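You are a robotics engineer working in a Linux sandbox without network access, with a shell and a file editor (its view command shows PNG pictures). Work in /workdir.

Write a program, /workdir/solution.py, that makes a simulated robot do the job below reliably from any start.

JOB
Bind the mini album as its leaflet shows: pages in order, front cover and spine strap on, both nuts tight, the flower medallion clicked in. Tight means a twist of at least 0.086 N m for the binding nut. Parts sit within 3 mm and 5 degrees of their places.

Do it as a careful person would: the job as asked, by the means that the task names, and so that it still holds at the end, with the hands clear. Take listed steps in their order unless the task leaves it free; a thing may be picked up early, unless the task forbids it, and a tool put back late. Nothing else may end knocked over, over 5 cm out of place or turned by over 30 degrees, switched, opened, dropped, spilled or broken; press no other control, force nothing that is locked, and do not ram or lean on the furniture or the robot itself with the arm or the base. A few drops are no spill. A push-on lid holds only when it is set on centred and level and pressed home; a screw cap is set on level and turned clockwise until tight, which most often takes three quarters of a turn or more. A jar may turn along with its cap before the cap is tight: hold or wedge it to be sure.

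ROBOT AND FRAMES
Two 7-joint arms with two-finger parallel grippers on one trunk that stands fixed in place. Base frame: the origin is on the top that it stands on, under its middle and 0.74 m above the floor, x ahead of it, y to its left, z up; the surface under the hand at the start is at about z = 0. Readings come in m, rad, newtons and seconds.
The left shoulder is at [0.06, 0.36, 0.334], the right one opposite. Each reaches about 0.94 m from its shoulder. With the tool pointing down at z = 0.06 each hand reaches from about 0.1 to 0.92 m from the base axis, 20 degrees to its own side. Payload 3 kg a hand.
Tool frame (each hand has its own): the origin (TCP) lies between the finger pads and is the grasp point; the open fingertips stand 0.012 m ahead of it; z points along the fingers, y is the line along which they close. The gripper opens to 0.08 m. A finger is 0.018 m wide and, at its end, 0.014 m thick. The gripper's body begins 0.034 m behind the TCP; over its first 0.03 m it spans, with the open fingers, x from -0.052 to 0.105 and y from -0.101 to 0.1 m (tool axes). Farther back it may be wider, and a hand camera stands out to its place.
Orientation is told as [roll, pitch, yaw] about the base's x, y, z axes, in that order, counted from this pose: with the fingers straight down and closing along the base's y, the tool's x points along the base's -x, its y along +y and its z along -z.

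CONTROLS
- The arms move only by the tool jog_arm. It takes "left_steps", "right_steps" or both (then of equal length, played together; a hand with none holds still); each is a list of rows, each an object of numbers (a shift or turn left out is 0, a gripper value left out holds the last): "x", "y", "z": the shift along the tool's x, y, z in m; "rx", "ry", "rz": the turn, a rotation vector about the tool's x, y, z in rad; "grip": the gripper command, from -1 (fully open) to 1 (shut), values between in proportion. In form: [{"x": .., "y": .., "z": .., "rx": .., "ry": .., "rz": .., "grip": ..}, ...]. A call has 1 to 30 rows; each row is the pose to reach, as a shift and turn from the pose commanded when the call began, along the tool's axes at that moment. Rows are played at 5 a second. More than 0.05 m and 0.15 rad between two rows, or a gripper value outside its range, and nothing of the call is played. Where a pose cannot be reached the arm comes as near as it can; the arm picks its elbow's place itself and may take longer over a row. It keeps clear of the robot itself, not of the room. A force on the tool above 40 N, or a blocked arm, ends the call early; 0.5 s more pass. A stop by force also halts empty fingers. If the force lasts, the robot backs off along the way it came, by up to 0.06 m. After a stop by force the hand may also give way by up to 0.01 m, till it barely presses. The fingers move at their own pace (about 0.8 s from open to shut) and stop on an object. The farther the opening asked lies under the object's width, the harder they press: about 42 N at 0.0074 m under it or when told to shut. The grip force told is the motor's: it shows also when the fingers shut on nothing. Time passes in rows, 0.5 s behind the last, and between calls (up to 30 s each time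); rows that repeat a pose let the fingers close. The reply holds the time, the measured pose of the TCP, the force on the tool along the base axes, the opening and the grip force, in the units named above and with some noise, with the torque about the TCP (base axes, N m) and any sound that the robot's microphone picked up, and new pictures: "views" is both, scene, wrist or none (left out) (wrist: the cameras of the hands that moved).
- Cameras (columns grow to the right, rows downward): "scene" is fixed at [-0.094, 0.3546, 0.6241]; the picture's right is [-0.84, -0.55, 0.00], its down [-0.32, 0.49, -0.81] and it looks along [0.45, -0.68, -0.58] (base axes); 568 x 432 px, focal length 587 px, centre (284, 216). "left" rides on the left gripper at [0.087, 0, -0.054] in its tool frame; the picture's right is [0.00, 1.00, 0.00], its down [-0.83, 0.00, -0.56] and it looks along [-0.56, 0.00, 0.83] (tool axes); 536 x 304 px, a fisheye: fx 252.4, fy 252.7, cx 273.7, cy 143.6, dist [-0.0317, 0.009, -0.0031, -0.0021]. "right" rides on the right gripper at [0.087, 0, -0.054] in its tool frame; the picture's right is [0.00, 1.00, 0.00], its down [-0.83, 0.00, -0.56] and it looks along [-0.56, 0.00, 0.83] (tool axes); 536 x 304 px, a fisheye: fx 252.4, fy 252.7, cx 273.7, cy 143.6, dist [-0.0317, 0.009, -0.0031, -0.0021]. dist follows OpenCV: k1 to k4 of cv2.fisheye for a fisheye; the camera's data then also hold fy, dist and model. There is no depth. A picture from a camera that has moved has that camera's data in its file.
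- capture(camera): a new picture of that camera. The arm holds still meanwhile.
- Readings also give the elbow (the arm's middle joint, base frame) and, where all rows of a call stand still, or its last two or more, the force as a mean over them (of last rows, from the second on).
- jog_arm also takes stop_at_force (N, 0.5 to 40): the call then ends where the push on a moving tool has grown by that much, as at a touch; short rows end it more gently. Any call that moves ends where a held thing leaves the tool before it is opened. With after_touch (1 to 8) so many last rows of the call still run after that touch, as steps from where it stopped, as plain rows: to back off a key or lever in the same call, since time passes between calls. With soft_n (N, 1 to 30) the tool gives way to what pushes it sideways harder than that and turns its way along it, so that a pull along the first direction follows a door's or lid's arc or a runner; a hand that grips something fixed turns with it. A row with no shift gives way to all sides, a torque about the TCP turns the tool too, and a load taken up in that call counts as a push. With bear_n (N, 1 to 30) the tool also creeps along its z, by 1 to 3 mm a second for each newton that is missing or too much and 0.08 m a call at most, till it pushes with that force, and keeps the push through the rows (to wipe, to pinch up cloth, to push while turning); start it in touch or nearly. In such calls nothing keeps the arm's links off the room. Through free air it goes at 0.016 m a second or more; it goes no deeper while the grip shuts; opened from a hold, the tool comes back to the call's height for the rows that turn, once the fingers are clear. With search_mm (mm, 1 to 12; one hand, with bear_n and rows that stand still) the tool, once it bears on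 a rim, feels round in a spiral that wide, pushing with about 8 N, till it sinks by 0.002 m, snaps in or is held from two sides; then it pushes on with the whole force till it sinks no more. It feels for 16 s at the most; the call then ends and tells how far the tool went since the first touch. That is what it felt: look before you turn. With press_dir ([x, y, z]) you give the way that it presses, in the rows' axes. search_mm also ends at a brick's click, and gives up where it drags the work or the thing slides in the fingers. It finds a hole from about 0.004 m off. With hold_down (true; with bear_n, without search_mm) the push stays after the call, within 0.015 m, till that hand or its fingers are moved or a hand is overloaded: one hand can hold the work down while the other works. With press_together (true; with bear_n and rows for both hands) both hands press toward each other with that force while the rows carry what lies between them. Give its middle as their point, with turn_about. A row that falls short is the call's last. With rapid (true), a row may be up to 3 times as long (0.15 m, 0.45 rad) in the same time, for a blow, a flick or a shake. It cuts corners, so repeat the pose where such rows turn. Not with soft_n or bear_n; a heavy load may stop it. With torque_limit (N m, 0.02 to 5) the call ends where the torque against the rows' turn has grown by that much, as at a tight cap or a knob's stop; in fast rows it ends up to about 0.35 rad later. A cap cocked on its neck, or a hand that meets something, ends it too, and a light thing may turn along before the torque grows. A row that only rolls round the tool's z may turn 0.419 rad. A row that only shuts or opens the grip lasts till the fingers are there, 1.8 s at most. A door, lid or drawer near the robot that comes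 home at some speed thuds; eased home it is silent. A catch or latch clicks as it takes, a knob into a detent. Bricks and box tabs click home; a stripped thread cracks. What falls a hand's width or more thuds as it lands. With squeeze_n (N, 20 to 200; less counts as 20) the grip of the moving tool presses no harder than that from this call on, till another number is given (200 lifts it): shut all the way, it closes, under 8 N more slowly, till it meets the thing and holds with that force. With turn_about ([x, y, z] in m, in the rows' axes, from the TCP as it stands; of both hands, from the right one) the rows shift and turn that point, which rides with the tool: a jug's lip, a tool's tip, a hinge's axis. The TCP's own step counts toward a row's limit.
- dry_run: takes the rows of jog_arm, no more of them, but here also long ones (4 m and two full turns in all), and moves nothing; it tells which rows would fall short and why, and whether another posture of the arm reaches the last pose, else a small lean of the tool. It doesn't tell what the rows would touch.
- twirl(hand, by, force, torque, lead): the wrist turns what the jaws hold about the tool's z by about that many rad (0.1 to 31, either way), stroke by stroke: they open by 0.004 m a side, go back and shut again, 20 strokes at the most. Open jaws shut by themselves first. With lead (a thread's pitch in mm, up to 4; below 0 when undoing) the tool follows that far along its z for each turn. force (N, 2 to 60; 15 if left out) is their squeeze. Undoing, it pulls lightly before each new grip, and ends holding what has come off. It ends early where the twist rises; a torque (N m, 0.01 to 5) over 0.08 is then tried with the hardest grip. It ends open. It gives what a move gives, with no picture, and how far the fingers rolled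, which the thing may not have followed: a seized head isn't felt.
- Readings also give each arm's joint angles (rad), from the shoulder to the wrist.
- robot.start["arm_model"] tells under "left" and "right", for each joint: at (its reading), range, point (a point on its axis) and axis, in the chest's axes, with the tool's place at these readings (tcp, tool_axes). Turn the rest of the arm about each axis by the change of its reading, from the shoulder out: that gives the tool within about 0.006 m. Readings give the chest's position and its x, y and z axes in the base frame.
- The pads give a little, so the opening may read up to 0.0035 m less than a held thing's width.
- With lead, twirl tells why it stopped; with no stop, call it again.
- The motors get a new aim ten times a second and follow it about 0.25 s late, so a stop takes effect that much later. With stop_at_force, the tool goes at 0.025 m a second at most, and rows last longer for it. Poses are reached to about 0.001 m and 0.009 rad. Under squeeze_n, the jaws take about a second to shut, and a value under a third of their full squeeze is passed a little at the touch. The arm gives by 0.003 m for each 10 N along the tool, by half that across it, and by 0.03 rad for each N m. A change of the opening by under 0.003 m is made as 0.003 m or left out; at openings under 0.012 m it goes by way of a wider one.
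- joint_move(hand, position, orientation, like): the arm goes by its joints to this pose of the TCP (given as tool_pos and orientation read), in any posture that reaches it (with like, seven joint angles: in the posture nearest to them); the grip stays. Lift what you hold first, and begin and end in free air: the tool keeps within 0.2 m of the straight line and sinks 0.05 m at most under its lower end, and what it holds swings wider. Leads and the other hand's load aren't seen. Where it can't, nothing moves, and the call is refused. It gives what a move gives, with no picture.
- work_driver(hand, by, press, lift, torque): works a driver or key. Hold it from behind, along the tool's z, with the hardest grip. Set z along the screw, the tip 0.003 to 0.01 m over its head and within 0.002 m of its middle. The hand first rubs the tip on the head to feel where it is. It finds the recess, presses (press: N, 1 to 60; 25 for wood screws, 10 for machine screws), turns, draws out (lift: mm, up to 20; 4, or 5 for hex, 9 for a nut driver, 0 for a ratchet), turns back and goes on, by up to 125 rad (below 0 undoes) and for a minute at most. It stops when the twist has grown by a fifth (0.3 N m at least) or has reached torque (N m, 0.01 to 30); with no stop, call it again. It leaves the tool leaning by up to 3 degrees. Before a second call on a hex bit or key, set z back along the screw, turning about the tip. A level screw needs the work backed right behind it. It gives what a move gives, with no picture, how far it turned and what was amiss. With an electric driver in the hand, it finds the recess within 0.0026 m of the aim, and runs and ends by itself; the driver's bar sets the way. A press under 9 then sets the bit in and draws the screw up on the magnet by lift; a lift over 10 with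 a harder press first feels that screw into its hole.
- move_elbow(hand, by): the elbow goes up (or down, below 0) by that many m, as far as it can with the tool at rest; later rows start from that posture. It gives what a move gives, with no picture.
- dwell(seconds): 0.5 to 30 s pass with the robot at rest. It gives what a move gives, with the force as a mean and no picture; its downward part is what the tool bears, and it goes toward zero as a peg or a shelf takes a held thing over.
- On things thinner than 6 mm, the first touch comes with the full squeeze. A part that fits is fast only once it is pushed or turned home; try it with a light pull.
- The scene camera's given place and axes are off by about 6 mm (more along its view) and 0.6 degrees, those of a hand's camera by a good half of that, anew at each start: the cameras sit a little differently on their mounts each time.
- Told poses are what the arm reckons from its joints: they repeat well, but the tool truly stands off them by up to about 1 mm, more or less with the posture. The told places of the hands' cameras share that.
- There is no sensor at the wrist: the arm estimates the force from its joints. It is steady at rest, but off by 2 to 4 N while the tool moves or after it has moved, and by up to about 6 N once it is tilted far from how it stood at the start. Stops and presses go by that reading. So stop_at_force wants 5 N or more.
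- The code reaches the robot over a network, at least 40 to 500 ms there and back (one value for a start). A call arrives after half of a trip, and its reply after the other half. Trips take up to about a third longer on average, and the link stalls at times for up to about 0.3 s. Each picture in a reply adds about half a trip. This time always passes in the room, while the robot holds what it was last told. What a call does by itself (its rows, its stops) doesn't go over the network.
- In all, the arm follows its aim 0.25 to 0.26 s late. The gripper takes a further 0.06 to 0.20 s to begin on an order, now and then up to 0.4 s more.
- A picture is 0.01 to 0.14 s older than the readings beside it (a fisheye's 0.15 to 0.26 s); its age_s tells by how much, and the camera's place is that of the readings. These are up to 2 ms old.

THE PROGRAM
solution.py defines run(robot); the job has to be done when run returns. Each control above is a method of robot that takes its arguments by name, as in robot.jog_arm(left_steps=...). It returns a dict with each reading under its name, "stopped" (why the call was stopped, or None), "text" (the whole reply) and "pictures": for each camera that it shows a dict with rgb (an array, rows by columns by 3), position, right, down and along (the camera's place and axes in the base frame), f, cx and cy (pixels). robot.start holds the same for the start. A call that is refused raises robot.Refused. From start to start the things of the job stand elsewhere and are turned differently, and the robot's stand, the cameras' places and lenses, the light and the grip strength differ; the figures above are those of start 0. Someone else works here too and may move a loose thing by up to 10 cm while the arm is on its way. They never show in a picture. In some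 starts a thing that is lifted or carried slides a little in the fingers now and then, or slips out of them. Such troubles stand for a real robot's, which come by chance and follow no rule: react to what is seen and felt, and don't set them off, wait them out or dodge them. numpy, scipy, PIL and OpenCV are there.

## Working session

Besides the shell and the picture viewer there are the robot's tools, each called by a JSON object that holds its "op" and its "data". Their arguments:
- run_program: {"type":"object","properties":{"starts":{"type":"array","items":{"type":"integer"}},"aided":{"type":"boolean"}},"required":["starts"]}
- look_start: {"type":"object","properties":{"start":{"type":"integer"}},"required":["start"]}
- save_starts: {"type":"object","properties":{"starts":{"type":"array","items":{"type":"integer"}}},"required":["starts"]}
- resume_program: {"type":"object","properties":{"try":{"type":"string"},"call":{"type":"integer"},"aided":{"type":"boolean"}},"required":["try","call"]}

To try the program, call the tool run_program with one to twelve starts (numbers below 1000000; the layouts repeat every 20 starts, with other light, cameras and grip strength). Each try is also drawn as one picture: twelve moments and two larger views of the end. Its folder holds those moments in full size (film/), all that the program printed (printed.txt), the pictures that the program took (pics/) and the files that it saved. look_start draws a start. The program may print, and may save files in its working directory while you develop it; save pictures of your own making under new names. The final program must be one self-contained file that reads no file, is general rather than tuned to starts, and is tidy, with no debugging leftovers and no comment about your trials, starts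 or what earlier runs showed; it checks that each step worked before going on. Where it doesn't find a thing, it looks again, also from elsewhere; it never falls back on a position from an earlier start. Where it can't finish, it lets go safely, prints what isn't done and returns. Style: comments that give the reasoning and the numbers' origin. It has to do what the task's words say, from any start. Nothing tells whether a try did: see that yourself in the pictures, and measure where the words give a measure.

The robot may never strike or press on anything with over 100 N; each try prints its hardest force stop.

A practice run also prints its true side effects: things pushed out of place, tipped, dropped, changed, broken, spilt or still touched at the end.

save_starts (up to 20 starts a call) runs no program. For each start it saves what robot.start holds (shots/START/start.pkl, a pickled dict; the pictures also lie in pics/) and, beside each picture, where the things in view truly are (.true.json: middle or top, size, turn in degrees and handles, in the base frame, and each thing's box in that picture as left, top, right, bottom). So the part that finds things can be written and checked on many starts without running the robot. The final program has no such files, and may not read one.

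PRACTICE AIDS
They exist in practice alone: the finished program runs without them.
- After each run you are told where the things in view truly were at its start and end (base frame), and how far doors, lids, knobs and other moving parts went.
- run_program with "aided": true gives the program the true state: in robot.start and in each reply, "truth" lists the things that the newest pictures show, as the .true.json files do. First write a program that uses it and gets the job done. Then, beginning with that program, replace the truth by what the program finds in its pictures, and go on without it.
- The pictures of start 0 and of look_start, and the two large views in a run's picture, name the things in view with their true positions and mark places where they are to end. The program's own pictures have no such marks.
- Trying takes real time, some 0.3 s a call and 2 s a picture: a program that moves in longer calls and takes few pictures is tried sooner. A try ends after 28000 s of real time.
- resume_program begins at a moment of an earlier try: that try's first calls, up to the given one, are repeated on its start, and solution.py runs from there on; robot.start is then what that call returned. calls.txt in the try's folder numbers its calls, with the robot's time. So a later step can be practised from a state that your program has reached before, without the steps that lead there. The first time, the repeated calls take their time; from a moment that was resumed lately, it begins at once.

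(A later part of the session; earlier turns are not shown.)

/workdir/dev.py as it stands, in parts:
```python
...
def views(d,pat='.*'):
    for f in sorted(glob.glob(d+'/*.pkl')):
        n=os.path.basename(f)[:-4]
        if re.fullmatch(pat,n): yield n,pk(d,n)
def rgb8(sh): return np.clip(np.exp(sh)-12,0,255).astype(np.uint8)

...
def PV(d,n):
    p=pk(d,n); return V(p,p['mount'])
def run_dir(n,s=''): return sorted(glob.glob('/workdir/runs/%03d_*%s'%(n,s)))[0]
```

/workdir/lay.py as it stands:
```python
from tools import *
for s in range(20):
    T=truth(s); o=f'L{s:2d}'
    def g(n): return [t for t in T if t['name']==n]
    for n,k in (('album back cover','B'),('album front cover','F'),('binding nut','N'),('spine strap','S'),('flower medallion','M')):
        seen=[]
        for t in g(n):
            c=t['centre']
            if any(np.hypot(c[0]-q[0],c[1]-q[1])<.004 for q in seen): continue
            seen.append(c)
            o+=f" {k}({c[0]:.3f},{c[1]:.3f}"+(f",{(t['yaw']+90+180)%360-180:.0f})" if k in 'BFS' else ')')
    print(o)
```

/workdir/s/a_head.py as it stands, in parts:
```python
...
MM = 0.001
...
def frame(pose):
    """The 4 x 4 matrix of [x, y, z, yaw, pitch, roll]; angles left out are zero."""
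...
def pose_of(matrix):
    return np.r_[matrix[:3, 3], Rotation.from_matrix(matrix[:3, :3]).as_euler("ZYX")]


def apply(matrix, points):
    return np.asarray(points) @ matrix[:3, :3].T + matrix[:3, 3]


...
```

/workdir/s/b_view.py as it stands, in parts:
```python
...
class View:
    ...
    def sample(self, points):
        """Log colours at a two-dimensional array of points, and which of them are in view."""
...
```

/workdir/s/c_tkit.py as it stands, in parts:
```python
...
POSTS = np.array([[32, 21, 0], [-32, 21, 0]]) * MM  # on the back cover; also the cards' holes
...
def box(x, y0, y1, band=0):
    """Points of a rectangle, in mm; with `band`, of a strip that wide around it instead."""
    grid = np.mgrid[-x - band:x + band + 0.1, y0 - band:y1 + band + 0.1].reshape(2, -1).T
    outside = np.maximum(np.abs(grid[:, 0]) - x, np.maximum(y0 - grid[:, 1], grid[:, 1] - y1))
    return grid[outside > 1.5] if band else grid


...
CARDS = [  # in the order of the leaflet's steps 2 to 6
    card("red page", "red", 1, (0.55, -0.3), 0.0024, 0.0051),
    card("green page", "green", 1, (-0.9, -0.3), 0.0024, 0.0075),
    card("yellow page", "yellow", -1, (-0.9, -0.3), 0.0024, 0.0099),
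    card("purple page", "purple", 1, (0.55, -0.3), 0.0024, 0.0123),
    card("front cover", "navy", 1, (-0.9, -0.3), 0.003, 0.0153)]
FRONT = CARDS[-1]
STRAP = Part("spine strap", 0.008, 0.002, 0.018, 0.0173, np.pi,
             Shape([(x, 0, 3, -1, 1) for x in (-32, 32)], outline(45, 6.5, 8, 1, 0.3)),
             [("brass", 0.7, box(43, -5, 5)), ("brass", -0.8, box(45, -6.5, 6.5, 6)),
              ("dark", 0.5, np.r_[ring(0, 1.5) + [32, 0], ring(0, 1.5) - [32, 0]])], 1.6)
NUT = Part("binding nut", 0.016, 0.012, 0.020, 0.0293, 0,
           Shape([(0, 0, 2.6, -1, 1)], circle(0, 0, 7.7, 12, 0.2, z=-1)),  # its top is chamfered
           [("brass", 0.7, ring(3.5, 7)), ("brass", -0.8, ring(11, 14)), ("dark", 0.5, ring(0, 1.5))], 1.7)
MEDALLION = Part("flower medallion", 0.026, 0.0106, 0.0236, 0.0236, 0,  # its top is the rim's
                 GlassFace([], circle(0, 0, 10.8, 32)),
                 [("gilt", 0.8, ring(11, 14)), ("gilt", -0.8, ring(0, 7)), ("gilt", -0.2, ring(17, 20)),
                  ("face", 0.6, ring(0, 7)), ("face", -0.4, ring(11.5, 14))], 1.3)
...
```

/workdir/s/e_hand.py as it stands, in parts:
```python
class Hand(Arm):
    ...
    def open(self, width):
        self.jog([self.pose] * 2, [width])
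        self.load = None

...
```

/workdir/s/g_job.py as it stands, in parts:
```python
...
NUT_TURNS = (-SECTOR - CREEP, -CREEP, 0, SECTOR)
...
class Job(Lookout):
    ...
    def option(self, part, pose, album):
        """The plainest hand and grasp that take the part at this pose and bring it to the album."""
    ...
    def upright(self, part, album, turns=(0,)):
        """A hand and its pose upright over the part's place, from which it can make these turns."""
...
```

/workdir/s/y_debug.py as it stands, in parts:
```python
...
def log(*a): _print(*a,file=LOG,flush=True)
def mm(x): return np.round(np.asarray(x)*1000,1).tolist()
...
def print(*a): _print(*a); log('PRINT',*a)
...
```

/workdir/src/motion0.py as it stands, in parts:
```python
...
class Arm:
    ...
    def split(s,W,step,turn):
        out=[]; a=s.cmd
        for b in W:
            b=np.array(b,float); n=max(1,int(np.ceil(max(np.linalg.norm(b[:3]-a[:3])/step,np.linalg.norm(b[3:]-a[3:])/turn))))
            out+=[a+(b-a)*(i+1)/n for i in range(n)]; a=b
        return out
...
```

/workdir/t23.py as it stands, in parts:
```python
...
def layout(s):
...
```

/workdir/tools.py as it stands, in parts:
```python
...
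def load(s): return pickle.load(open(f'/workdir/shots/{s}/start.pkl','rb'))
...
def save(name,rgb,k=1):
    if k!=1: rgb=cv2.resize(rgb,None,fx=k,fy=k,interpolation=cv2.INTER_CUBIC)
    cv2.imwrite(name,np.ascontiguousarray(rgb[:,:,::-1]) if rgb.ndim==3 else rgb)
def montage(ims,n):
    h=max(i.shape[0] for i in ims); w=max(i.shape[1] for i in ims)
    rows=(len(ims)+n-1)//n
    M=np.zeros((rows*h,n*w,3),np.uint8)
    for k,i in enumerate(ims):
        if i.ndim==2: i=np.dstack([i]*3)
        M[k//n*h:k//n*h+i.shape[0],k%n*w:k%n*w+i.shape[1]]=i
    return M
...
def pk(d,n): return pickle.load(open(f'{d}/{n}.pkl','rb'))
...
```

```bash
cd /workdir && python lay.py && cat dev.py tools.py | head -90; ls shots | tr '\n' ' '; ls runs | tr '\n' ' '
```

```text
L 0 B(0.261,-0.221,-173) F(0.429,-0.251,2) N(0.224,-0.385) N(0.225,-0.431) S(0.203,-0.059,25) M(0.224,-0.105)
L 1 B(0.266,-0.117,168) F(0.434,-0.126,2) N(0.178,-0.249) N(0.207,-0.284) S(0.234,0.051,7) M(0.241,0.001)
L 2 B(0.163,-0.083,-4) F(0.308,-0.121,0) N(0.105,-0.170) N(0.117,-0.218) S(0.163,0.062,21) M(0.181,0.016)
L 3 B(0.271,-0.089,-24) F(0.435,-0.128,0) N(0.273,-0.221) N(0.284,-0.286) S(0.303,0.081,-7) M(0.297,0.031)
L 4 B(0.245,-0.128,13) F(0.433,-0.161,3) N(0.292,-0.248) N(0.293,-0.298) S(0.162,0.034,28) M(0.186,-0.010)
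L 5 B(0.189,-0.060,-12) F(0.321,-0.150,2) N(0.108,-0.160) N(0.097,-0.195) S(0.134,0.087,-3) M(0.132,0.037)
L 6 B(0.201,-0.082,29) F(0.381,-0.111,2) N(0.210,-0.233) N(0.190,-0.278) S(0.222,0.081,-10) M(0.213,0.032)
L 7 B(0.232,-0.121,-2) F(0.370,-0.138,-2) S(0.214,0.071,-36) M(0.185,0.030)
L 8 B(0.240,-0.078,8) F(0.370,-0.152,3) S(0.199,0.094,-3) M(0.197,0.044)
L 9 B(0.231,-0.104,73) F(0.384,-0.116,-2) N(0.250,-0.224) N(0.245,-0.305) S(0.202,0.106,-26) M(0.180,0.061)
L10 B(0.259,-0.169,2) F(0.409,-0.157,0) N(0.214,-0.291) N(0.240,-0.334) S(0.263,-0.023,21) M(0.281,-0.070)
L11 B(0.187,-0.067,-25) F(0.364,-0.093,-1) S(0.165,0.085,8) M(0.172,0.035)
L12 B(0.128,-0.079,-108) F(0.327,-0.072,-1) S(0.188,0.117,-20) M(0.171,0.070)
L13 B(0.179,-0.071,-162) F(0.377,-0.065,2) N(0.143,-0.167) N(0.110,-0.225) S(0.203,0.090,-26) M(0.181,0.046)
L14 B(0.230,-0.324,-94) F(0.427,-0.340,-3) N(0.223,-0.507) N(0.219,-0.536) S(0.244,-0.139,27) M(0.267,-0.183)
L15 B(0.292,-0.173,-5) F(0.437,-0.164,0) N(0.197,-0.255) N(0.204,-0.305) S(0.153,-0.031,4) M(0.166,-0.071)
L16 B(0.278,-0.112,-9) F(0.431,-0.164,4) N(0.300,-0.232) N(0.280,-0.277) S(0.247,0.048,4) M(0.243,-0.015)
L17 B(0.283,-0.132,1) F(0.423,-0.160,3) N(0.300,-0.224) N(0.274,-0.267) S(0.184,0.007,-14) M(0.172,-0.042)
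L18 B(0.232,-0.115,8) F(0.361,-0.073,-1) N(0.203,-0.205) N(0.210,-0.254) S(0.182,0.072,17) M(0.197,0.025)
L19 B(0.159,-0.081,10) F(0.326,-0.154,-4) N(0.123,-0.171) N(0.119,-0.221) S(0.170,0.124,-20) M(0.153,0.077)
from tools import *
import os,re
for f in sorted(glob.glob('/workdir/s/[a-g]_*.py')): exec(open(f).read())
RUNS=sorted(glob.glob('/workdir/runs/015_*')+glob.glob('/workdir/runs/02[01]_*'))
NAMES=['green','purple','navy','yellow','red']
def TT(d):
    T=json.load(open(d+'/T.json')); o={}
    P=sorted(T['album page']+T['album front cover'],key=lambda t:-t['centre'][1])
    def f(t,z): return frame([t['centre'][0],t['centre'][1],z,np.radians(t['yaw']+90)])
    for n,t in zip(NAMES,P): o[n]=[f(t,.019 if n=='navy' else .0184)]
    o['back']=[f(T['album back cover'][0],.0027)]
    o['nut']=[f(t,.020) for t in T.get('binding nut',[])]
    o['strap']=[f(T['spine strap'][0],.018)]
    o['medallion']=[f(t,t['centre'][2]+.007) for t in T['flower medallion'][:1]]
    return o
def views(d,pat='.*'):
    for f in sorted(glob.glob(d+'/*.pkl')):
        n=os.path.basename(f)[:-4]
        if re.fullmatch(pat,n): yield n,pk(d,n)
def rgb8(sh): return np.clip(np.exp(sh)-12,0,255).astype(np.uint8)

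def V(p,m=np.zeros(6)): return View(p['pic'],p.get('meas',p.get('cmd')),m)
np.set_printoptions(precision=2,suppress=True,linewidth=170)
def PV(d,n):
    p=pk(d,n); return V(p,p['mount'])
def run_dir(n,s=''): return sorted(glob.glob('/workdir/runs/%03d_*%s'%(n,s)))[0]
import pickle, json, numpy as np, cv2
def load(s): return pickle.load(open(f'/workdir/shots/{s}/start.pkl','rb'))
def truth(s):
    out={}
    for c in ['scene','right','left']:
        for t in json.load(open(f'/workdir/shots/{s}/pics/000_{c}.true.json'))['things']:
            out[(t['name'],tuple(t['centre']))]=t
    return list(out.values())
def save(name,rgb,k=1):
    if k!=1: rgb=cv2.resize(rgb,None,fx=k,fy=k,interpolation=cv2.INTER_CUBIC)
    cv2.imwrite(name,np.ascontiguousarray(rgb[:,:,::-1]) if rgb.ndim==3 else rgb)
def montage(ims,n):
    h=max(i.shape[0] for i in ims); w=max(i.shape[1] for i in ims)
    rows=(len(ims)+n-1)//n
    M=np.zeros((rows*h,n*w,3),np.uint8)
    for k,i in enumerate(ims):
        if i.ndim==2: i=np.dstack([i]*3)
        M[k//n*h:k//n*h+i.shape[0],k%n*w:k%n*w+i.shape[1]]=i
    return M
import glob
def last(pat='*'): return sorted(glob.glob(f'/workdir/runs/*start{pat}'))[-1]
def pk(d,n): return pickle.load(open(f'{d}/{n}.pkl','rb'))
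def show(d,names,n=3,k=1.2,out='v/a.png',crop=None):
    ims=[]
    for x in names:
        p=list(pk(d,x)['pictures'].values())[0]; im=p['rgb']
        if 'dist' in p: im=im[::-1,::-1]
        if crop: im=im[crop[0]:crop[1],crop[2]:crop[3]]
        im=cv2.resize(im,None,fx=k,fy=k,interpolation=cv2.INTER_CUBIC); cv2.putText(im,x,(5,20),0,0.6,(255,255,0),2); ims.append(im)
    save(out,montage(ims,n))
def showc(d,names,n=3,k=1.0,out='/workdir/v/a.png'):
    ims=[]
    for x in names:
        try: p=pk(d,x)['pic']
        except Exception as e: continue
        im=p['rgb'][::-1,::-1]
        im=cv2.resize(im,None,fx=k,fy=k,interpolation=cv2.INTER_CUBIC); cv2.putText(im,x,(5,20),0,0.6,(255,255,0),2); ims.append(im)
    save(out,montage(ims,n))
0 1 10 1016 11 12 123455 13 135 14 15 16 17 18 19 2 20 2009 21 22 23 29 3 32 34 35 36 4 40012 5 500007 5003 56 6 7 76 77714 8 9 900001 002_start1 003_start16 005_start18 006_start18 007_start18 008_start18 009_start18 010_start18 011_start18 012_start18 013_start18 014_start18 015_start12 015_start14 015_start15 015_start19 016_start0 017_start0 018_start14 019_start20 019_start25 019_start27 019_start28 019_start30 019_start31 019_start33 019_start36 020_start33 021_start20 021_start25 021_start27 021_start28 021_start29 021_start30 021_start31 021_start34 021_start36 022_start30 023_start30 024_start30 025_start30 026_start30 027_start30 028_start30 029_start30 030_start30 031_start30 032_start16 033_start18 034_start18 035_start18 
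```

{"op": "look_start", "data": {"start": 14}}

```text
time: 0.0
left_tool_pos: [0.5792, -0.0066, 0.2343]
left_orientation: [0.0, 0.0, 0.0]
left_contact_force: [0.0, 0.0, 0.0]
left_moment: [0.0, 0.0, 0.0]
left_opening: 0.0799
left_finger_force: 0.1
left_joint angles: [0.538, 0.361, 0.084, 1.84, -0.037, 0.941, 0.639]
left_elbow: [0.2181, 0.2571, 0.6011]
right_tool_pos: [0.4259, -0.5194, 0.34]
right_orientation: [0.0, 0.0, 0.0]
right_contact_force: [0.0, 0.0, 0.0]
right_moment: [0.0, 0.0, 0.0]
right_opening: 0.0799
right_finger_force: 0.1
right_joint angles: [-0.401, -0.463, -0.009, 2.519, -0.003, 1.084, -0.408]
right_elbow: [-0.0018, -0.3342, 0.654]
chest position: [-0.0001, -0.0001, 0.334]
chest axes: [[1.0, 0.0004, 0.0], [-0.0004, 1.0, 0.0], [0.0, 0.0, 1.0]]
pictures: runs/036_start14/pics/000_scene.png, runs/036_start14/pics/000_right.png, runs/036_start14/pics/000_left.png
```

View /workdir/runs/036_start14/pics/000_scene.png

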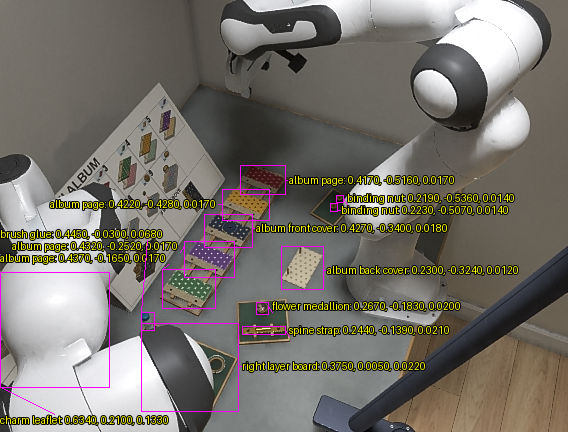

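```bash
cd /workdir && ls runs/015_start14 | head -30; python - <<'E'
from dev import *
d=run_dir(15,'14')
for n,p in views(d):
    print(n,p.keys(),mm(p['cmd']) if 0 else np.round(p.get('cmd'),2))
T=json.load(open(d+'/T.json'))
for k,v in T.items():
    if 'board' in k: print(k,v[0])
E
```

```text
T.json
b3.pkl
calls.txt
film
film.png
leaf.pkl
log.txt
m0.pkl
m1.pkl
p0.pkl
p2.pkl
pics
printed.txt
s0.pkl
s1.pkl
s2.pkl
solution.py
t0.pkl
b3 dict_keys(['pic', 'truth', 'cmd', 'st']) [ 0.23 -0.33  0.04 -2.5   0.    0.  ]
leaf dict_keys(['pic', 'truth', 'cmd', 'st']) [ 0.31 -0.1   0.22  0.   -0.45  0.  ]
m0 dict_keys(['pic', 'truth', 'cmd', 'st']) [ 0.27 -0.18  0.06 -2.2   0.    0.  ]
m1 dict_keys(['pic', 'truth', 'cmd', 'st']) [ 0.27 -0.18  0.06 -0.8   0.    0.  ]
p0 dict_keys(['pic', 'truth', 'cmd', 'st']) [ 0.44 -0.16  0.05 -0.05  0.    0.  ]
p2 dict_keys(['pic', 'truth', 'cmd', 'st']) [ 0.43 -0.34  0.05 -0.05  0.    0.  ]
s0 dict_keys(['pic', 'truth', 'cmd', 'st']) [0.26 0.03 0.2  0.   0.35 0.  ]
s1 dict_keys(['pic', 'truth', 'cmd', 'st']) [ 0.26 -0.15  0.2  -0.1   0.35  0.  ]
s2 dict_keys(['pic', 'truth', 'cmd', 'st']) [ 0.26 -0.32  0.2  -0.2   0.35  0.  ]
t0 dict_keys(['pic', 'truth', 'cmd', 'st']) [ 0.24 -0.14  0.06 -2.67  0.    0.  ]
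right layer board {'name': 'right layer board', 'centre': [0.375, 0.005, 0.022], 'size': [0.14, 0.215, 0.044], 'yaw': -90.0, 'tilt': 0, 'foot_top_z': [0.0, 0.044]}
trim board {'name': 'trim board', 'centre': [0.256, -0.162, 0.008], 'size': [0.1, 0.11, 0.016], 'yaw': -63.0, 'tilt': 0, 'foot_top_z': [0.0, 0.016]}
page board {'name': 'page board', 'centre': [0.427, -0.34, 0.008], 'size': [0.44, 0.1, 0.016], 'yaw': -93.0, 'tilt': 0, 'foot_top_z': [0.0, 0.016]}
nut board {'name': 'nut board', 'centre': [0.225, -0.512, 0.004], 'size': [0.1, 0.07, 0.008], 'yaw': -104.0, 'tilt': 0, 'foot_top_z': [0.0, 0.008]}
```

```bash
cd /workdir && cat > t24.py <<'E'
from t23 import *
import time,sys
s=int(sys.argv[1]); J=layout(s)
P=J.leads
row=P[FRONT][0]
mid=lambda a,b: (a[:3,3]+b[:3,3])/2
boards=[(row,(.05,.22)),(frame([*mid(P[STRAP][0],P[MEDALLION][0]),pose_of(P[STRAP][0])[3]]),(.055,.05)),(frame([*mid(*P[NUT]),pose_of(row)[3]]),(.045,.06))]
edge=np.c_[box(50,-29,29,3)[::40]*MM,np.zeros(len(box(50,-29,29,3)[::40]))]
def free(A):
    p=apply(A,edge)
    return not any((np.abs(apply(np.linalg.inv(f),p)[:,:2])<h).all(1).any() for f,h in boards)
def wk(A):
    try:
        for post in POSTS:
            J.post=post; J.upright(NUT,A,NUT_TURNS)
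        J.upright(MEDALLION,A)
    except Trouble: return 's'
    for part in CARDS+[STRAP,NUT,MEDALLION]:
        for i,p in enumerate(P[part]):
            J.post=POSTS[i]
            if J.option(part,p,A) is None: return part.name[0]
    return '#'
a=pose_of(J.album); print(a)
t=time.time()
for dy in np.radians(eval(sys.argv[2])):
    print('yaw',np.degrees(a[3]+dy))
    for x in np.arange(.10,-.021,-.02):
        o='%.2f '%(a[0]+x)
        for y in np.arange(.1,-.101,-.02):
            A=frame([a[0]+x,a[1]+y,0,a[3]+dy])
            o+=(wk(A) if free(A) else '.')
        print(o)
print(time.time()-t)
E
python t24.py 14 "[0,25,-25,50,-50,90,-90]"; python t24.py 0 "[0,25,-25]"
```

```text
[ 0.23 -0.32  0.   -1.64  0.    0.  ]
yaw -94.0
0.33 ..#####ssss
0.31 ..#####ssss
0.29 ...#####sss
0.27 ...#ssssss.
0.25 ...sssssss.
0.23 ...sssssss.
0.21 ...sssssss.
yaw -69.00000000000001
0.33 .#####.....
0.31 ..######sss
0.29 ..######sss
0.27 ...#sssssss
0.25 ...sssssss.
0.23 ....ssssss.
0.21 ...sssssss.
yaw -119.0
0.33 ######.....
0.31 ..#####ssss
0.29 ..######ss.
0.27 ...#ssssss.
0.25 ...sssssss.
0.23 ....sssss..
0.21 ...ssssss..
yaw -44.00000000000001
0.33 ...........
0.31 ..######sss
0.29 ..#######ss
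0.27 ...##ssssss
0.25 ...ssssssss
0.23 ...sssssss.
0.21 ..ssssssss.
yaw -144.0
0.33 ...........
0.31 ########sss
0.29 ..######ss.
0.27 ..ssssssss.
0.25 ...sssssss.
0.23 ...sssssss.
0.21 ....ssssss.
yaw -4.000000000000005
0.33 ...........
0.31 ..#######ss
0.29 ..###ssssss
0.27 ..#ssssssss
0.25 ..sssssssss
0.23 ..sssssssss
0.21 ..sssssssss
yaw -184.0
0.33 ...........
0.31 .#######sss
0.29 .##ssssssss
0.27 .ssssssssss
0.25 sssssssssss
0.23 .ssssssssss
0.21 .ssssssssss
62.48863935470581
[ 0.26 -0.22  0.   -3.02  0.    0.  ]
yaw -173.0
0.36 ...........
0.34 ...........
0.32 .##########
0.30 .#########.
0.28 .######sss.
0.26 ..###sssss.
0.24 ..##ssssss.
yaw -148.0
0.36 ...........
0.34 ...........
0.32 .....######
0.30 ##########.
0.28 ########s..
0.26 .#####sss..
0.24 ...#sssss..
yaw -198.0
0.36 ...........
0.34 ...........
0.32 ...........
0.30 ..#######ss
0.28 ..#####sss.
0.26 ...##sssss.
0.24 ...#ssssss.
14.703067779541016
```

```bash
cd /workdir && grep "^S\|CHECK\|see_album" runs/033_start18/log.txt | tail -52 | cut -c1-150; grep "^  v" runs/035_start18/log.txt | sed -n '8,60p' | cut -c1-150
```

```text
CHECKPOINT nut0 582.0
see_album [232.1, -115.2, 159.5] share 0.81 ('T', [232.0, -116.0, 12.0], 157, 0, [0.0, 24.0])
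S (33.4, 0.0151, 13.9, -0.09, 34.5) (1.8, -0.14) 
S (33.1, 0.0151, 13.4, -0.11, 34.3) (1.3, -0.04) (-83.0, -13.0, 0.028)
S (33.6, 0.0149, 15.3, -0.06, 33.7) (1.1, -0.08) 
S (33.2, 0.0149, 14.9, -0.02, 34.1) (2.5, -0.04) (-85.0, -126.0, 0.028)
S (33.1, 0.0149, 13.0, -0.19, 34.4) (2.2, -0.12) 
S (33.4, 0.0149, 16.9, -0.2, 33.3) (2.9, -0.17) (-86.0, 119.0, 0.028)
S (33.1, 0.0147, 14.0, -0.18, 33.9) (1.9, -0.18) 
S (33.3, 0.0149, 15.2, -0.02, 33.8) (1.4, -0.01) (-87.0, 4.0, 0.027)
S (33.7, 0.0151, 15.9, -0.09, 34.3) (1.8, -0.12) 
S (33.5, 0.0151, 14.9, -0.23, 33.7) (1.0, -0.16) (-87.0, -110.0, 0.027)
CHECKPOINT n0_67 659.4
see_album [230.9, -111.3, 61.2] share 0.81 ('T', [230.0, -112.0, 12.0], 52, 0, [0.0, 24.0])
S (33.0, 0.0147, 11.4, 0.01, 33.5) (-0.2, -0.03) 
S (33.1, 0.0149, 11.4, -0.04, 34.0) (-0.3, 0.02) (-88.0, 137.0, 0.027)
S (33.3, 0.0149, 11.5, -0.04, 34.3) (-0.5, -0.05) 
S (33.8, 0.0149, 14.8, -0.12, 33.7) (0.9, -0.17) (-88.0, 22.0, 0.027)
S (33.9, 0.0149, 14.7, 0.04, 34.4) (0.6, 0.03) 
S (33.0, 0.0149, 14.2, -0.16, 34.5) (1.8, -0.22) (-89.0, -93.0, 0.026)
S (33.4, 0.0149, 12.2, -0.02, 34.2) (0.6, -0.05) 
S (33.5, 0.0151, 14.2, -0.16, 33.6) (2.0, -0.19) (-90.0, 152.0, 0.026)
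S (34.1, 0.0149, 14.8, -0.03, 34.5) (0.6, -0.08) 
S (33.2, 0.0151, 13.2, 0.01, 34.4) (1.6, -0.05) (-91.0, 38.0, 0.026)
CHECKPOINT n0_68 736.9
see_album [230.5, -108.2, -7.9] share 0.72 ('T', [230.0, -109.0, 12.0], -17, 0, [0.0, 24.0])
S (33.2, 0.0149, 13.3, -0.14, 34.2) (1.0, -0.11) 
S (33.3, 0.0149, 14.1, -0.13, 33.9) (1.5, -0.11) (-92.0, -76.0, 0.026)
S (33.5, 0.0149, 14.8, -0.12, 34.3) (1.7, -0.11) 
S (33.3, 0.0149, 13.2, 0.01, 34.4) (0.2, -0.15) (-93.0, 169.0, 0.025)
S (33.4, 0.0147, 13.9, 0.04, 34.7) (1.0, 0.02) 
S (33.2, 0.0149, 13.5, -0.09, 34.2) (1.9, -0.06) (-93.0, 53.0, 0.025)
S (33.1, 0.0149, 12.9, 0.02, 34.5) (0.8, 0.1) 
S (33.3, 0.0149, 13.5, 0.02, 33.8) (0.4, -0.05) (-94.0, -62.0, 0.025)
S (33.4, 0.0151, 13.4, -0.04, 34.0) (1.0, -0.15) 
S (33.4, 0.0149, 13.2, -0.02, 34.5) (1.0, 0.05) (-94.0, -176.0, 0.025)
CHECKPOINT n0_69 813.7
see_album [229.3, -105.3, -62.0] share 0.69 ('T', [229.0, -106.0, 12.0], -70, 0, [0.0, 24.0])
S (33.6, 0.0147, 13.2, -0.04, 33.8) (1.5, 0.0) 
S (33.7, 0.0149, 16.0, 0.03, 33.9) (1.0, -0.05) (-95.0, 70.0, 0.024)
S (33.3, 0.0149, 13.5, -0.07, 33.9) (1.0, 0.19) 
S (33.3, 0.0149, 13.7, -0.07, 34.1) (1.4, -0.19) (-98.0, -46.0, 0.024)
S (33.3, 0.0149, 14.5, -0.05, 34.1) (2.3, -0.05) 
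S (33.5, 0.0147, 13.0, -0.06, 33.5) (0.8, -0.04) (-99.0, -162.0, 0.024)
S (33.6, 0.0147, 16.6, 0.01, 34.4) (1.8, -0.07) 
S (34.0, 0.0149, 15.8, 0.05, 33.7) (1.1, 0.08) (-100.0, 81.0, 0.023)
S (32.9, 0.0149, 12.8, 0.02, 33.9) (0.0, -0.02) 
S (33.2, 0.0147, 12.6, 0.11, 34.3) (0.7, -0.07) (164.0, -24.0, 0.023)
CHECKPOINT n0_70 891.5
see_album [222.4, -51.4, -1850.1] share 0.81 ('T', [222.0, -51.0, 12.0], -1850, 0, [0.0, 24.0])
see_album [222.3, -51.7, -1850.6] share 0.84 ('T', [222.0, -51.0, 12.0], -1850, 0, [0.0, 24.0])
S (32.8, 0.0149, 12.8, -0.02, 34.2) (0.4, -0.09) (110.0, -78.0, 0.023)
  v066 t579 left [265.9, -41.2, 77.9, -119.0, -4.0, -4.0] q3 0.48 open 0.03 F [-1.1, 0.1, 0.9] Mz 0.02 g 0.0
  v067 t584 left [251.0, -113.7, 65.3, 140.0, 0.0, 2.0] q3 0.41 open 0.03 F [0.1, -0.1, 1.8] Mz -0.11 g 0.1
  v068 t596 left [261.7, -92.5, 33.0, -340.0, -5.0, -10.0] q3 0.28 open 0.0151 F [0.2, 0.4, 13.7] Mz -0.01 g 33.9
  v069 t602 left [261.5, -92.1, 32.9, -321.0, -5.0, -10.0] q3 0.21 open 0.0151 F [-0.9, 1.0, 13.4] Mz -0.06 g 34.1
  v070 t608 left [261.4, -92.3, 33.3, -365.0, -3.0, -11.0] q3 0.19 open 0.0149 F [-0.7, 1.6, 15.8] Mz 0.01 g 33.8
  v071 t614 left [261.4, -92.4, 33.3, -400.0, -5.0, -11.0] q3 0.19 open 0.0147 F [-0.4, 2.0, 15.7] Mz -0.06 g 34.0
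  v072 t620 left [261.8, -92.3, 33.1, -412.0, -3.0, -12.0] q3 0.19 open 0.0149 F [-1.2, 2.2, 14.6] Mz -0.15 g 34.1
  v073 t626 left [261.9, -92.2, 33.0, -457.0, -3.0, -12.0] q3 0.20 open 0.0149 F [-2.4, 1.0, 12.9] Mz -0.17 g 34.1
  v074 t632 left [261.6, -92.3, 33.0, -485.0, -7.0, -12.0] q3 0.22 open 0.0149 F [-1.3, 0.0, 12.6] Mz -0.18 g 33.8
  v075 t638 left [261.1, -92.4, 33.1, -492.0, -4.0, -6.0] q3 0.22 open 0.0147 F [0.1, 3.4, 12.5] Mz -0.15 g 33.7
  v076 t643 left [261.3, -92.3, 33.0, -532.0, -3.0, -11.0] q3 0.25 open 0.0149 F [1.1, 1.9, 13.3] Mz -0.13 g 34.0
  v077 t649 left [261.4, -92.6, 32.9, -531.0, -7.0, -11.0] q3 0.24 open 0.0151 F [-0.7, 1.1, 12.9] Mz -0.04 g 33.9
  v078 t655 left [261.1, -92.2, 32.9, -504.0, -7.0, -11.0] q3 0.25 open 0.0151 F [-1.6, 1.3, 13.4] Mz 0.03 g 34.1
  v079 t661 left [261.3, -92.1, 33.2, -541.0, -9.0, -14.0] q3 0.26 open 0.0151 F [-1.4, 2.0, 14.1] Mz -0.02 g 34.0
  v080 t666 left [261.1, -92.0, 32.7, -597.0, -3.0, -7.0] q3 0.29 open 0.0149 F [0.6, 3.1, 14.1] Mz 0.12 g 33.8
  v081 t673 left [261.0, -92.2, 33.0, -612.0, -7.0, -9.0] q3 0.28 open 0.0149 F [0.3, 2.7, 12.2] Mz -0.16 g 33.7
  v082 t678 left [261.5, -92.4, 33.1, -613.0, -3.0, -5.0] q3 0.28 open 0.0149 F [0.6, 2.0, 13.9] Mz -0.07 g 33.7
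  v083 t684 left [261.2, -92.4, 32.7, -607.0, -5.0, -7.0] q3 0.29 open 0.0149 F [-1.5, 1.4, 11.9] Mz -0.13 g 34.2
  v084 t690 left [261.7, -92.1, 33.1, -653.0, -6.0, -9.0] q3 0.30 open 0.0149 F [-2.1, 4.6, 15.8] Mz 0.0 g 33.9
  v085 t696 left [261.3, -91.7, 33.0, -665.0, -5.0, -9.0] q3 0.32 open 0.0151 F [0.1, 2.6, 12.7] Mz 0.01 g 33.8
  v086 t702 left [261.3, -91.9, 33.3, -654.0, -5.0, -9.0] q3 0.31 open 0.0151 F [-0.8, 3.5, 14.0] Mz -0.08 g 33.8
  v087 t708 left [261.1, -91.9, 33.0, -672.0, -7.0, -7.0] q3 0.32 open 0.0151 F [0.6, 3.4, 14.5] Mz -0.05 g 33.7
  v088 t714 left [261.4, -92.0, 32.5, -672.0, -3.0, -7.0] q3 0.32 open 0.0149 F [-0.8, 2.9, 11.4] Mz -0.13 g 34.3
  v089 t720 left [261.5, -92.4, 33.5, -686.0, -7.0, -10.0] q3 0.34 open 0.0149 F [-1.3, 4.7, 16.0] Mz -0.17 g 34.3
  v090 t726 left [261.4, -92.7, 33.3, -681.0, -7.0, -10.0] q3 0.35 open 0.0149 F [0.4, 3.3, 15.1] Mz -0.12 g 33.9
  v091 t732 left [261.3, -92.8, 33.3, -670.0, -9.0, -7.0] q3 0.33 open 0.0149 F [-2.7, 2.6, 15.3] Mz -0.13 g 34.3
  v092 t738 left [261.4, -92.8, 33.2, -705.0, -5.0, -5.0] q3 0.36 open 0.0149 F [-2.5, 2.9, 15.1] Mz 0.04 g 34.1
  v093 t747 left [260.2, -91.1, 77.7, -118.0, -2.0, -5.0] q3 0.35 open 0.0298 F [-0.6, 1.7, 1.3] Mz -0.14 g 0.1
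  v094 t751 left [266.0, -42.0, 77.8, -118.0, -2.0, -5.0] q3 0.35 open 0.0298 F [-0.6, 1.5, 1.0] Mz -0.11 g 0.1
  v095 t756 left [251.4, -113.4, 65.7, 150.0, -2.0, 2.0] q3 0.28 open 0.0298 F [-0.3, 1.7, 1.8] Mz -0.06 g 0.0
  v096 t769 left [261.7, -91.2, 33.2, -757.0, -9.0, 2.0] q3 0.38 open 0.0149 F [-0.5, 1.5, 13.2] Mz -0.13 g 34.3
  v097 t775 left [261.8, -90.9, 33.5, -728.0, -9.0, -2.0] q3 0.39 open 0.0149 F [-1.1, 2.7, 16.6] Mz -0.18 g 34.1
  v098 t781 left [262.2, -91.5, 33.3, -773.0, -5.0, 0.0] q3 0.39 open 0.0151 F [-1.4, 4.0, 15.4] Mz -0.05 g 34.0
  v099 t787 left [262.0, -91.4, 33.2, -777.0, -5.0, 0.0] q3 0.40 open 0.0149 F [0.4, 3.1, 15.8] Mz -0.09 g 34.0
  v100 t793 left [261.7, -91.4, 33.4, -775.0, -5.0, -4.0] q3 0.41 open 0.0147 F [-0.7, 2.9, 16.2] Mz -0.07 g 33.8
  v101 t799 left [261.4, -91.2, 33.1, -782.0, -9.0, -2.0] q3 0.41 open 0.0149 F [0.7, 3.8, 13.0] Mz -0.07 g 34.5
  v102 t804 left [261.7, -91.1, 33.8, -773.0, -11.0, -2.0] q3 0.42 open 0.0149 F [-1.1, 2.9, 15.3] Mz -0.02 g 34.0
  v103 t810 left [261.7, -90.7, 33.1, -791.0, -9.0, 5.0] q3 0.41 open 0.0149 F [0.1, 3.0, 14.0] Mz -0.03 g 34.3
  v104 t816 left [261.9, -91.3, 33.3, -770.0, -7.0, 3.0] q3 0.42 open 0.0149 F [-0.2, 6.2, 17.2] Mz 0.04 g 33.9
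  v105 t822 left [261.5, -91.0, 32.8, -772.0, -3.0, 2.0] q3 0.43 open 0.0149 F [-0.3, 3.8, 12.2] Mz 0.04 g 33.1
  v106 t828 left [261.7, -91.4, 32.9, -581.0, -9.0, 3.0] q3 0.40 open 0.0149 F [0.2, 3.5, 13.5] Mz -0.02 g 33.9
  v107 t834 left [261.9, -91.3, 33.4, -588.0, -8.0, -2.0] q3 0.39 open 0.0149 F [0.3, 2.5, 15.4] Mz 0.02 g 33.9
  v108 t841 left [261.4, -91.3, 33.3, -590.0, -7.0, 0.0] q3 0.41 open 0.0151 F [-1.8, 3.0, 12.4] Mz -0.03 g 34.2
  v109 t847 left [261.4, -91.0, 33.7, -616.0, -7.0, -2.0] q3 0.40 open 0.0149 F [-2.6, 3.5, 16.3] Mz -0.08 g 34.8
  v110 t853 left [261.0, -90.2, 33.6, -609.0, -9.0, 0.0] q3 0.41 open 0.0147 F [-2.2, 5.9, 15.6] Mz 0.04 g 34.0
  v111 t859 left [262.3, -90.9, 33.7, -641.0, -4.0, 0.0] q3 0.43 open 0.0149 F [-0.1, 4.4, 18.6] Mz -0.03 g 34.1
  v112 t867 left [262.0, -90.4, 32.0, -558.0, -2.0, 0.0] q3 0.40 open 0.0149 F [0.4, 1.3, 10.1] Mz 0.11 g 33.8
  v113 t876 left [261.4, -90.7, 31.8, -560.0, -9.0, 0.0] q3 0.41 open 0.0149 F [1.2, 1.9, 11.4] Mz 0.17 g 33.8
  v114 t890 left [208.5, -253.5, 66.5, -1571.0, -255.0, 3.0] q3 0.59 open 0.0298 F [-1.1, 1.2, 1.5] Mz -0.02 g 0.1
  v115 t894 left [258.4, -253.7, 66.7, -1571.0, -255.0, 5.0] q3 0.61 open 0.0298 F [-0.6, 1.0, 0.8] Mz 0.08 g 0.0
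  v116 t906 left [210.0, -253.6, 25.0, -1571.0, -253.0, 3.0] q3 0.50 open 0.0151 F [-0.4, 1.5, 2.5] Mz 0.12 g 19.7
  v117 t913 left [224.0, -121.5, 65.6, -1576.0, -2.0, 2.0] q3 0.69 open 0.0151 F [-1.7, 1.1, 0.2] Mz 0.09 g 20.5
  v118 t918 left [198.6, -73.9, 58.2, -1564.0, -253.0, 3.0] q3 0.36 open 0.0151 F [-0.2, 0.8, 1.8] Mz 0.16 g 20.3
```

```bash
cd /workdir && awk '/CHECKPOINT yellow/,/CHECKPOINT strap/' runs/033_start18/log.txt | cut -c1-220 | grep -v "^sight"
```

```text
CHECKPOINT yellow 320.0
  v034 t324 left [359.7, 14.5, 65.2, -30.0, -14.0, 0.0] q3 0.55 open 0.072 F [-1.2, 0.2, 1.1]
measure purple page [363.3, 15.5, 18.2, -26.6, 0.0, 0.0] ('T', [363.0, 15.0, 17.0], -17, 0, [16.0, 19.0])
  v035 t336 left [359.8, 16.1, 25.0, -28.0, 6.0, 4.0] q3 0.43 open 0.0571 F [-1.4, 1.5, 2.3]
see_load purple page held [3.8, 0.4, -6.7, -3.5, -5.7, -5.5] at [363.6, 16.5, 18.3, -31.5, 0.3, -1.5] share 0.95 ('T', [364.0, 16.0, 17.0], -35, 0, [16.0, 19.0])
  v036 t343 left [237.3, -23.9, 65.2, 138.0, -2.0, 0.0] q3 0.58 open 0.0571 F [-0.2, 0.1, 1.7]
see_album [230.6, -115.7, 143.3] share 0.88 ('T', [230.0, -115.0, 12.0], 140, 0, [0.0, 24.0])
see_load purple page held [3.8, 0.4, -6.9, -1.8, -5.3, -7.1] at [241.0, -22.9, 58.3, 136.2, -7.3, -7.1] share 0.95 ('T', [241.0, -23.0, 57.0], 140, 0, [56.0, 59.0])
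  v037 t350 left [226.2, -116.4, 49.3, 140.0, 0.0, 5.0] q3 0.52 open 0.0571 F [-0.5, -0.5, 2.6]
see_load purple page held [3.7, 0.5, -6.7, -2.9, -4.5, -5.2] at [229.8, -115.4, 42.6, 137.1, -4.5, -0.2] share 0.97 ('T', [230.0, -115.0, 4.0], 140, 0, [3.0, 6.0])
  v038 t357 left [227.0, -116.9, 29.1, 148.0, 7.0, 0.0] q3 0.47 open 0.0571 F [0.7, 0.6, 2.7]
see_load purple page held [3.6, 0.5, -6.6, -2.0, -4.2, -5.7] at [230.5, -115.9, 22.5, 146.0, 2.8, -5.7] share 0.95 ('T', [230.0, -116.0, 4.0], 140, 0, [3.0, 6.0])
  v039 t367 left [226.9, -116.5, 23.4, 148.0, 7.0, 0.0] q3 0.47 open 0.0571 F [-0.2, 0.8, 1.9]
see_load purple page held [3.8, 0.4, -6.8, -2.0, -5.9, -6.1] at [230.6, -115.5, 16.6, 146.0, 1.1, -6.1] share 0.95 ('T', [231.0, -116.0, 4.0], 140, 0, [3.0, 6.0])
  v040 t376 left [226.0, -116.4, 65.2, 140.0, 0.0, -7.0] q3 0.56 open 0.072 F [0.4, 0.6, 0.5]
measure purple page [230.4, -115.7, 12.9, 144.6, 0.0, 0.0] ('T', [231.0, -116.0, 4.0], 140, 0, [3.0, 6.0])
CHECKPOINT purple 378.1
  v041 t382 left [357.0, -73.2, 65.0, -30.0, -16.0, 10.0] q3 0.53 open 0.072 F [-1.3, 1.5, 1.4]
measure front cover [361.2, -72.5, 18.8, -26.5, 0.0, 0.0] ('T', [361.0, -73.0, 18.0], -17, 0, [16.0, 19.0])
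  v042 t394 left [357.2, -72.1, 25.6, -23.0, 0.0, 4.0] q3 0.48 open 0.0571 F [0.0, 0.7, 1.7]
see_load front cover held [4.1, 0.5, -6.8, -3.4, -1.3, -4.4] at [361.3, -71.7, 18.8, -26.4, -1.3, -0.4] share 0.94 ('T', [361.0, -72.0, 18.0], -17, 0, [16.0, 19.0])
  v043 t401 left [237.2, -24.0, 65.5, 142.0, -5.0, -1.0] q3 0.56 open 0.0571 F [-0.1, 0.6, 2.0]
see_album [230.4, -115.9, 147.0] share 1.00 ('T', [231.0, -116.0, 12.0], 157, 0, [0.0, 24.0])
see_load front cover held [4.0, 0.4, -6.8, -4.6, -0.0, -2.3] at [241.1, -23.0, 58.8, 137.4, -5.0, -3.3] share 0.97 ('T', [241.0, -23.0, 57.0], 140, 0, [56.0, 59.0])
  v044 t407 left [226.4, -117.0, 50.1, 142.0, -5.0, -1.0] q3 0.52 open 0.0571 F [-0.9, 1.8, 1.5]
see_load front cover held [4.0, 0.4, -6.8, -4.3, 0.7, -2.2] at [230.3, -116.0, 43.4, 137.7, -4.3, -3.2] share 0.94 ('T', [230.0, -116.0, 42.0], 140, 0, [40.0, 44.0])
  v045 t415 left [226.4, -116.6, 29.2, 150.0, -6.0, -1.0] q3 0.47 open 0.0571 F [-0.5, 0.5, 0.2]
see_load front cover held [4.0, 0.5, -6.8, -3.2, 0.6, -2.7] at [230.3, -115.5, 22.4, 146.8, -5.4, -3.7] share 0.94 ('T', [230.0, -116.0, 21.0], 157, 0, [19.0, 23.0])
  v046 t424 left [226.3, -116.5, 26.2, 150.0, -6.0, -1.0] q3 0.46 open 0.0571 F [-0.3, 0.7, 0.3]
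see_load front cover held [3.9, 0.5, -6.7, -3.0, 1.6, -1.0] at [230.1, -115.4, 19.5, 147.0, -4.5, -2.0] share 0.94 ('T', [230.0, -116.0, 18.0], 157, 0, [16.0, 20.0])
  v047 t434 left [226.7, -117.0, 27.6, 150.0, -2.0, 2.0] q3 0.46 open 0.0571 F [0.2, 0.8, 5.3]
see_load front cover held [3.9, 0.4, -6.6, -3.2, 1.6, -1.7] at [230.5, -116.0, 21.0, 146.8, -0.4, 0.3] share 0.88 ('T', [231.0, -117.0, 19.0], 157, 0, [18.0, 21.0])
  v048 t443 left [226.5, -116.7, 26.0, 150.0, -5.0, -2.0] q3 0.45 open 0.0571 F [0.8, 0.9, 2.3]
see_load front cover held [4.0, 0.5, -6.7, -3.6, 1.9, -0.1] at [230.4, -115.6, 19.3, 146.4, -3.1, -2.1] share 0.91 ('T', [231.0, -116.0, 18.0], 157, 0, [16.0, 20.0])
  v049 t452 left [226.0, -116.3, 65.3, 141.0, -5.0, -2.0] q3 0.56 open 0.072 F [-0.6, 0.6, 1.8]
measure front cover [230.7, -115.5, 15.5, 146.6, 0.0, 0.0] ('T', [231.0, -116.0, 14.0], 157, 0, [13.0, 16.0])
CHECKPOINT front 453.7
  v050 t459 left [182.0, 73.3, 71.2, 295.0, 2.0, -2.0] q3 0.78 open 0.021 F [-0.7, -0.1, 1.4]
  v051 t464 left [196.2, 24.9, 71.5, 295.0, 2.0, -2.0] q3 0.64 open 0.021 F [-0.6, 1.4, 1.9]
triangulate [181.8, 73.0, 17.3, 297.6, -9.6, 0.0] 0.9
measure spine strap [181.3, 73.0, 18.0, 300.1, -0.0, -0.0] ('T', [182.0, 72.0, 21.0], 297, 0, [16.0, 25.0])
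  v052 t476 left [181.5, 72.8, 31.4, 295.0, 3.0, -3.0] q3 0.09 open 0.0069 F [-0.7, 1.6, 2.9]
see_load spine strap held [-0.5, 0.5, -13.4, -2.9, -5.1, 2.9] at [180.8, 73.1, 18.0, 292.1, -2.1, -0.1] share 0.90 ('T', [182.0, 73.0, 21.0], 297, 0, [16.0, 25.0])
  v053 t483 left [237.6, -23.5, 65.0, 145.0, 3.0, -3.0] q3 0.43 open 0.0069 F [-1.3, 1.3, 0.6]
see_album [230.6, -115.9, 146.8] share 0.94 ('T', [230.0, -116.0, 12.0], 157, 0, [0.0, 24.0])
see_load spine strap held [-0.5, 0.5, -13.0, -2.9, -5.1, 2.9] at [237.1, -23.1, 52.0, 139.7, -13.2, -0.1] share 0.80 ('T', [238.0, -23.0, 54.0], 140, 0, [50.0, 59.0])
  v054 t489 left [227.8, -95.4, 55.3, 145.0, 3.0, -3.0] q3 0.39 open 0.0069 F [-0.9, 0.7, 0.1]
see_load spine strap held [-0.5, 0.5, -16.3, -2.6, 78.9, 2.9] at [227.2, -95.1, 39.0, 140.3, 81.9, -0.1] share 0.75 ('T', [228.0, -95.0, 44.0], 140, 0, [40.0, 49.0])
  v055 t497 left [227.2, -95.7, 37.3, 154.0, -75.0, 0.0] q3 0.25 open 0.0069 F [-0.4, 1.3, 0.3]
see_load spine strap held [-0.5, 0.5, -16.4, -2.6, 78.9, 2.9] at [227.8, -94.9, 20.9, 152.9, -22.4, 3.2] share 0.80 ('T', [228.0, -95.0, 26.0], 157, 4, [18.0, 34.0])
  v056 t507 left [226.8, -95.4, 35.0, 154.0, -75.0, 0.0] q3 0.25 open 0.0069 F [0.0, 0.4, 1.9]
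see_load spine strap held [-0.5, 0.5, -16.2, -2.6, 78.9, 2.9] at [227.4, -94.6, 18.9, 151.2, 25.6, 3.2] share 0.80 ('T', [228.0, -95.0, 24.0], 157, 4, [16.0, 32.0])
  v057 t516 left [226.5, -96.2, 34.1, 154.0, -75.0, 0.0] q3 0.24 open 0.0069 F [-0.1, 0.9, 1.6]
see_load spine strap held [-0.5, 0.5, -17.0, -2.6, 78.9, 2.9] at [227.1, -95.5, 17.1, 156.3, -6.3, 3.2] share 0.70 ('T', [228.0, -96.0, 23.0], 157, 4, [15.0, 31.0])
  v058 t525 left [226.8, -95.8, 71.5, 145.0, 0.0, -7.0] q3 0.40 open 0.0218 F [-0.4, -0.1, 0.2]
CHECKPOINT strap 527.3
```

```bash
cd /workdir && python - <<'E'
from dev import *
d=run_dir(35)
L=[l for l in open(d+'/log.txt') if l.startswith('  v')][-10:]
print(''.join(l[:110]+'\n' for l in L))
ims=[]
def top(v,c,z,h,yaw,n=400):
    g=np.linspace(-h,h,n); P=np.dstack([*np.meshgrid(-g,-g,indexing='ij'),np.zeros((n,n))]); 
    return rgb8(v.sample(apply(frame([*c,z,yaw]),P))[0])
n=[l.split()[0] for l in L]
ims.append(top(PV(d,n[-9]),(.1964,.0253),.024,.03,.297))
ims.append(top(PV(d,n[-2]),(.2206,-.1106),.024,.06,-.28))
p=pk(run_dir(15,'14'),'leaf')['pic']['rgb'][::-1,::-1]
save('v/a.png',montage([np.hstack(ims),cv2.resize(p,None,fx=2.2,fy=2.2,interpolation=cv2.INTER_CUBIC)],1))
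E
```

```text
  v164 t1204 left [198.3, -77.1, 33.1, -541.0, -2.0, -7.0] q3 0.35 open 0.0149 F [-3.6, 0.5, 14.0] Mz -0.04 g 
  v165 t1213 left [198.5, -76.2, 32.9, -539.0, -3.0, -5.0] q3 0.34 open 0.0149 F [0.3, 0.5, 9.3] Mz 0.06 g 33.
  v166 t1225 left [195.5, 25.2, 70.5, -263.0, -89.0, 63.0] q3 0.26 open 0.0399 F [0.3, 0.5, 1.3] Mz -0.01 g 0.
  v167 t1229 left [208.5, 73.4, 69.7, -263.0, -89.0, 63.0] q3 0.19 open 0.0399 F [-1.0, 0.9, 1.3] Mz -0.13 g 0
  v168 t1240 left [196.6, 25.6, 30.0, -260.0, 4.0, 0.0] q3 0.16 open 0.025 F [-0.5, 0.0, 2.3] Mz 0.11 g 18.8

  v169 t1249 left [225.6, -122.0, 65.2, -1548.0, -2.0, -2.0] q3 0.57 open 0.025 F [0.0, 0.5, 0.0] Mz -0.12 g 1
  v170 t1255 left [219.7, -110.8, 49.0, -1581.0, -2.0, 0.0] q3 0.54 open 0.025 F [-0.8, 0.8, 1.3] Mz 0.06 g 19
  v171 t1263 left [219.4, -111.0, 31.1, -1590.0, 3.0, -7.0] q3 0.50 open 0.025 F [0.1, -0.2, 2.3] Mz 0.0 g 18.
  v172 t1274 left [220.6, -110.6, 71.1, -17.0, 3.0, 0.0] q3 0.30 open 0.0399 F [-1.8, 0.6, 1.8] Mz 0.01 g 0.2

  v173 t1278 left [221.1, -61.1, 70.7, -17.0, 3.0, 0.0] q3 0.31 open 0.0399 F [-0.8, 0.6, 0.9] Mz -0.13 g 0.0
```

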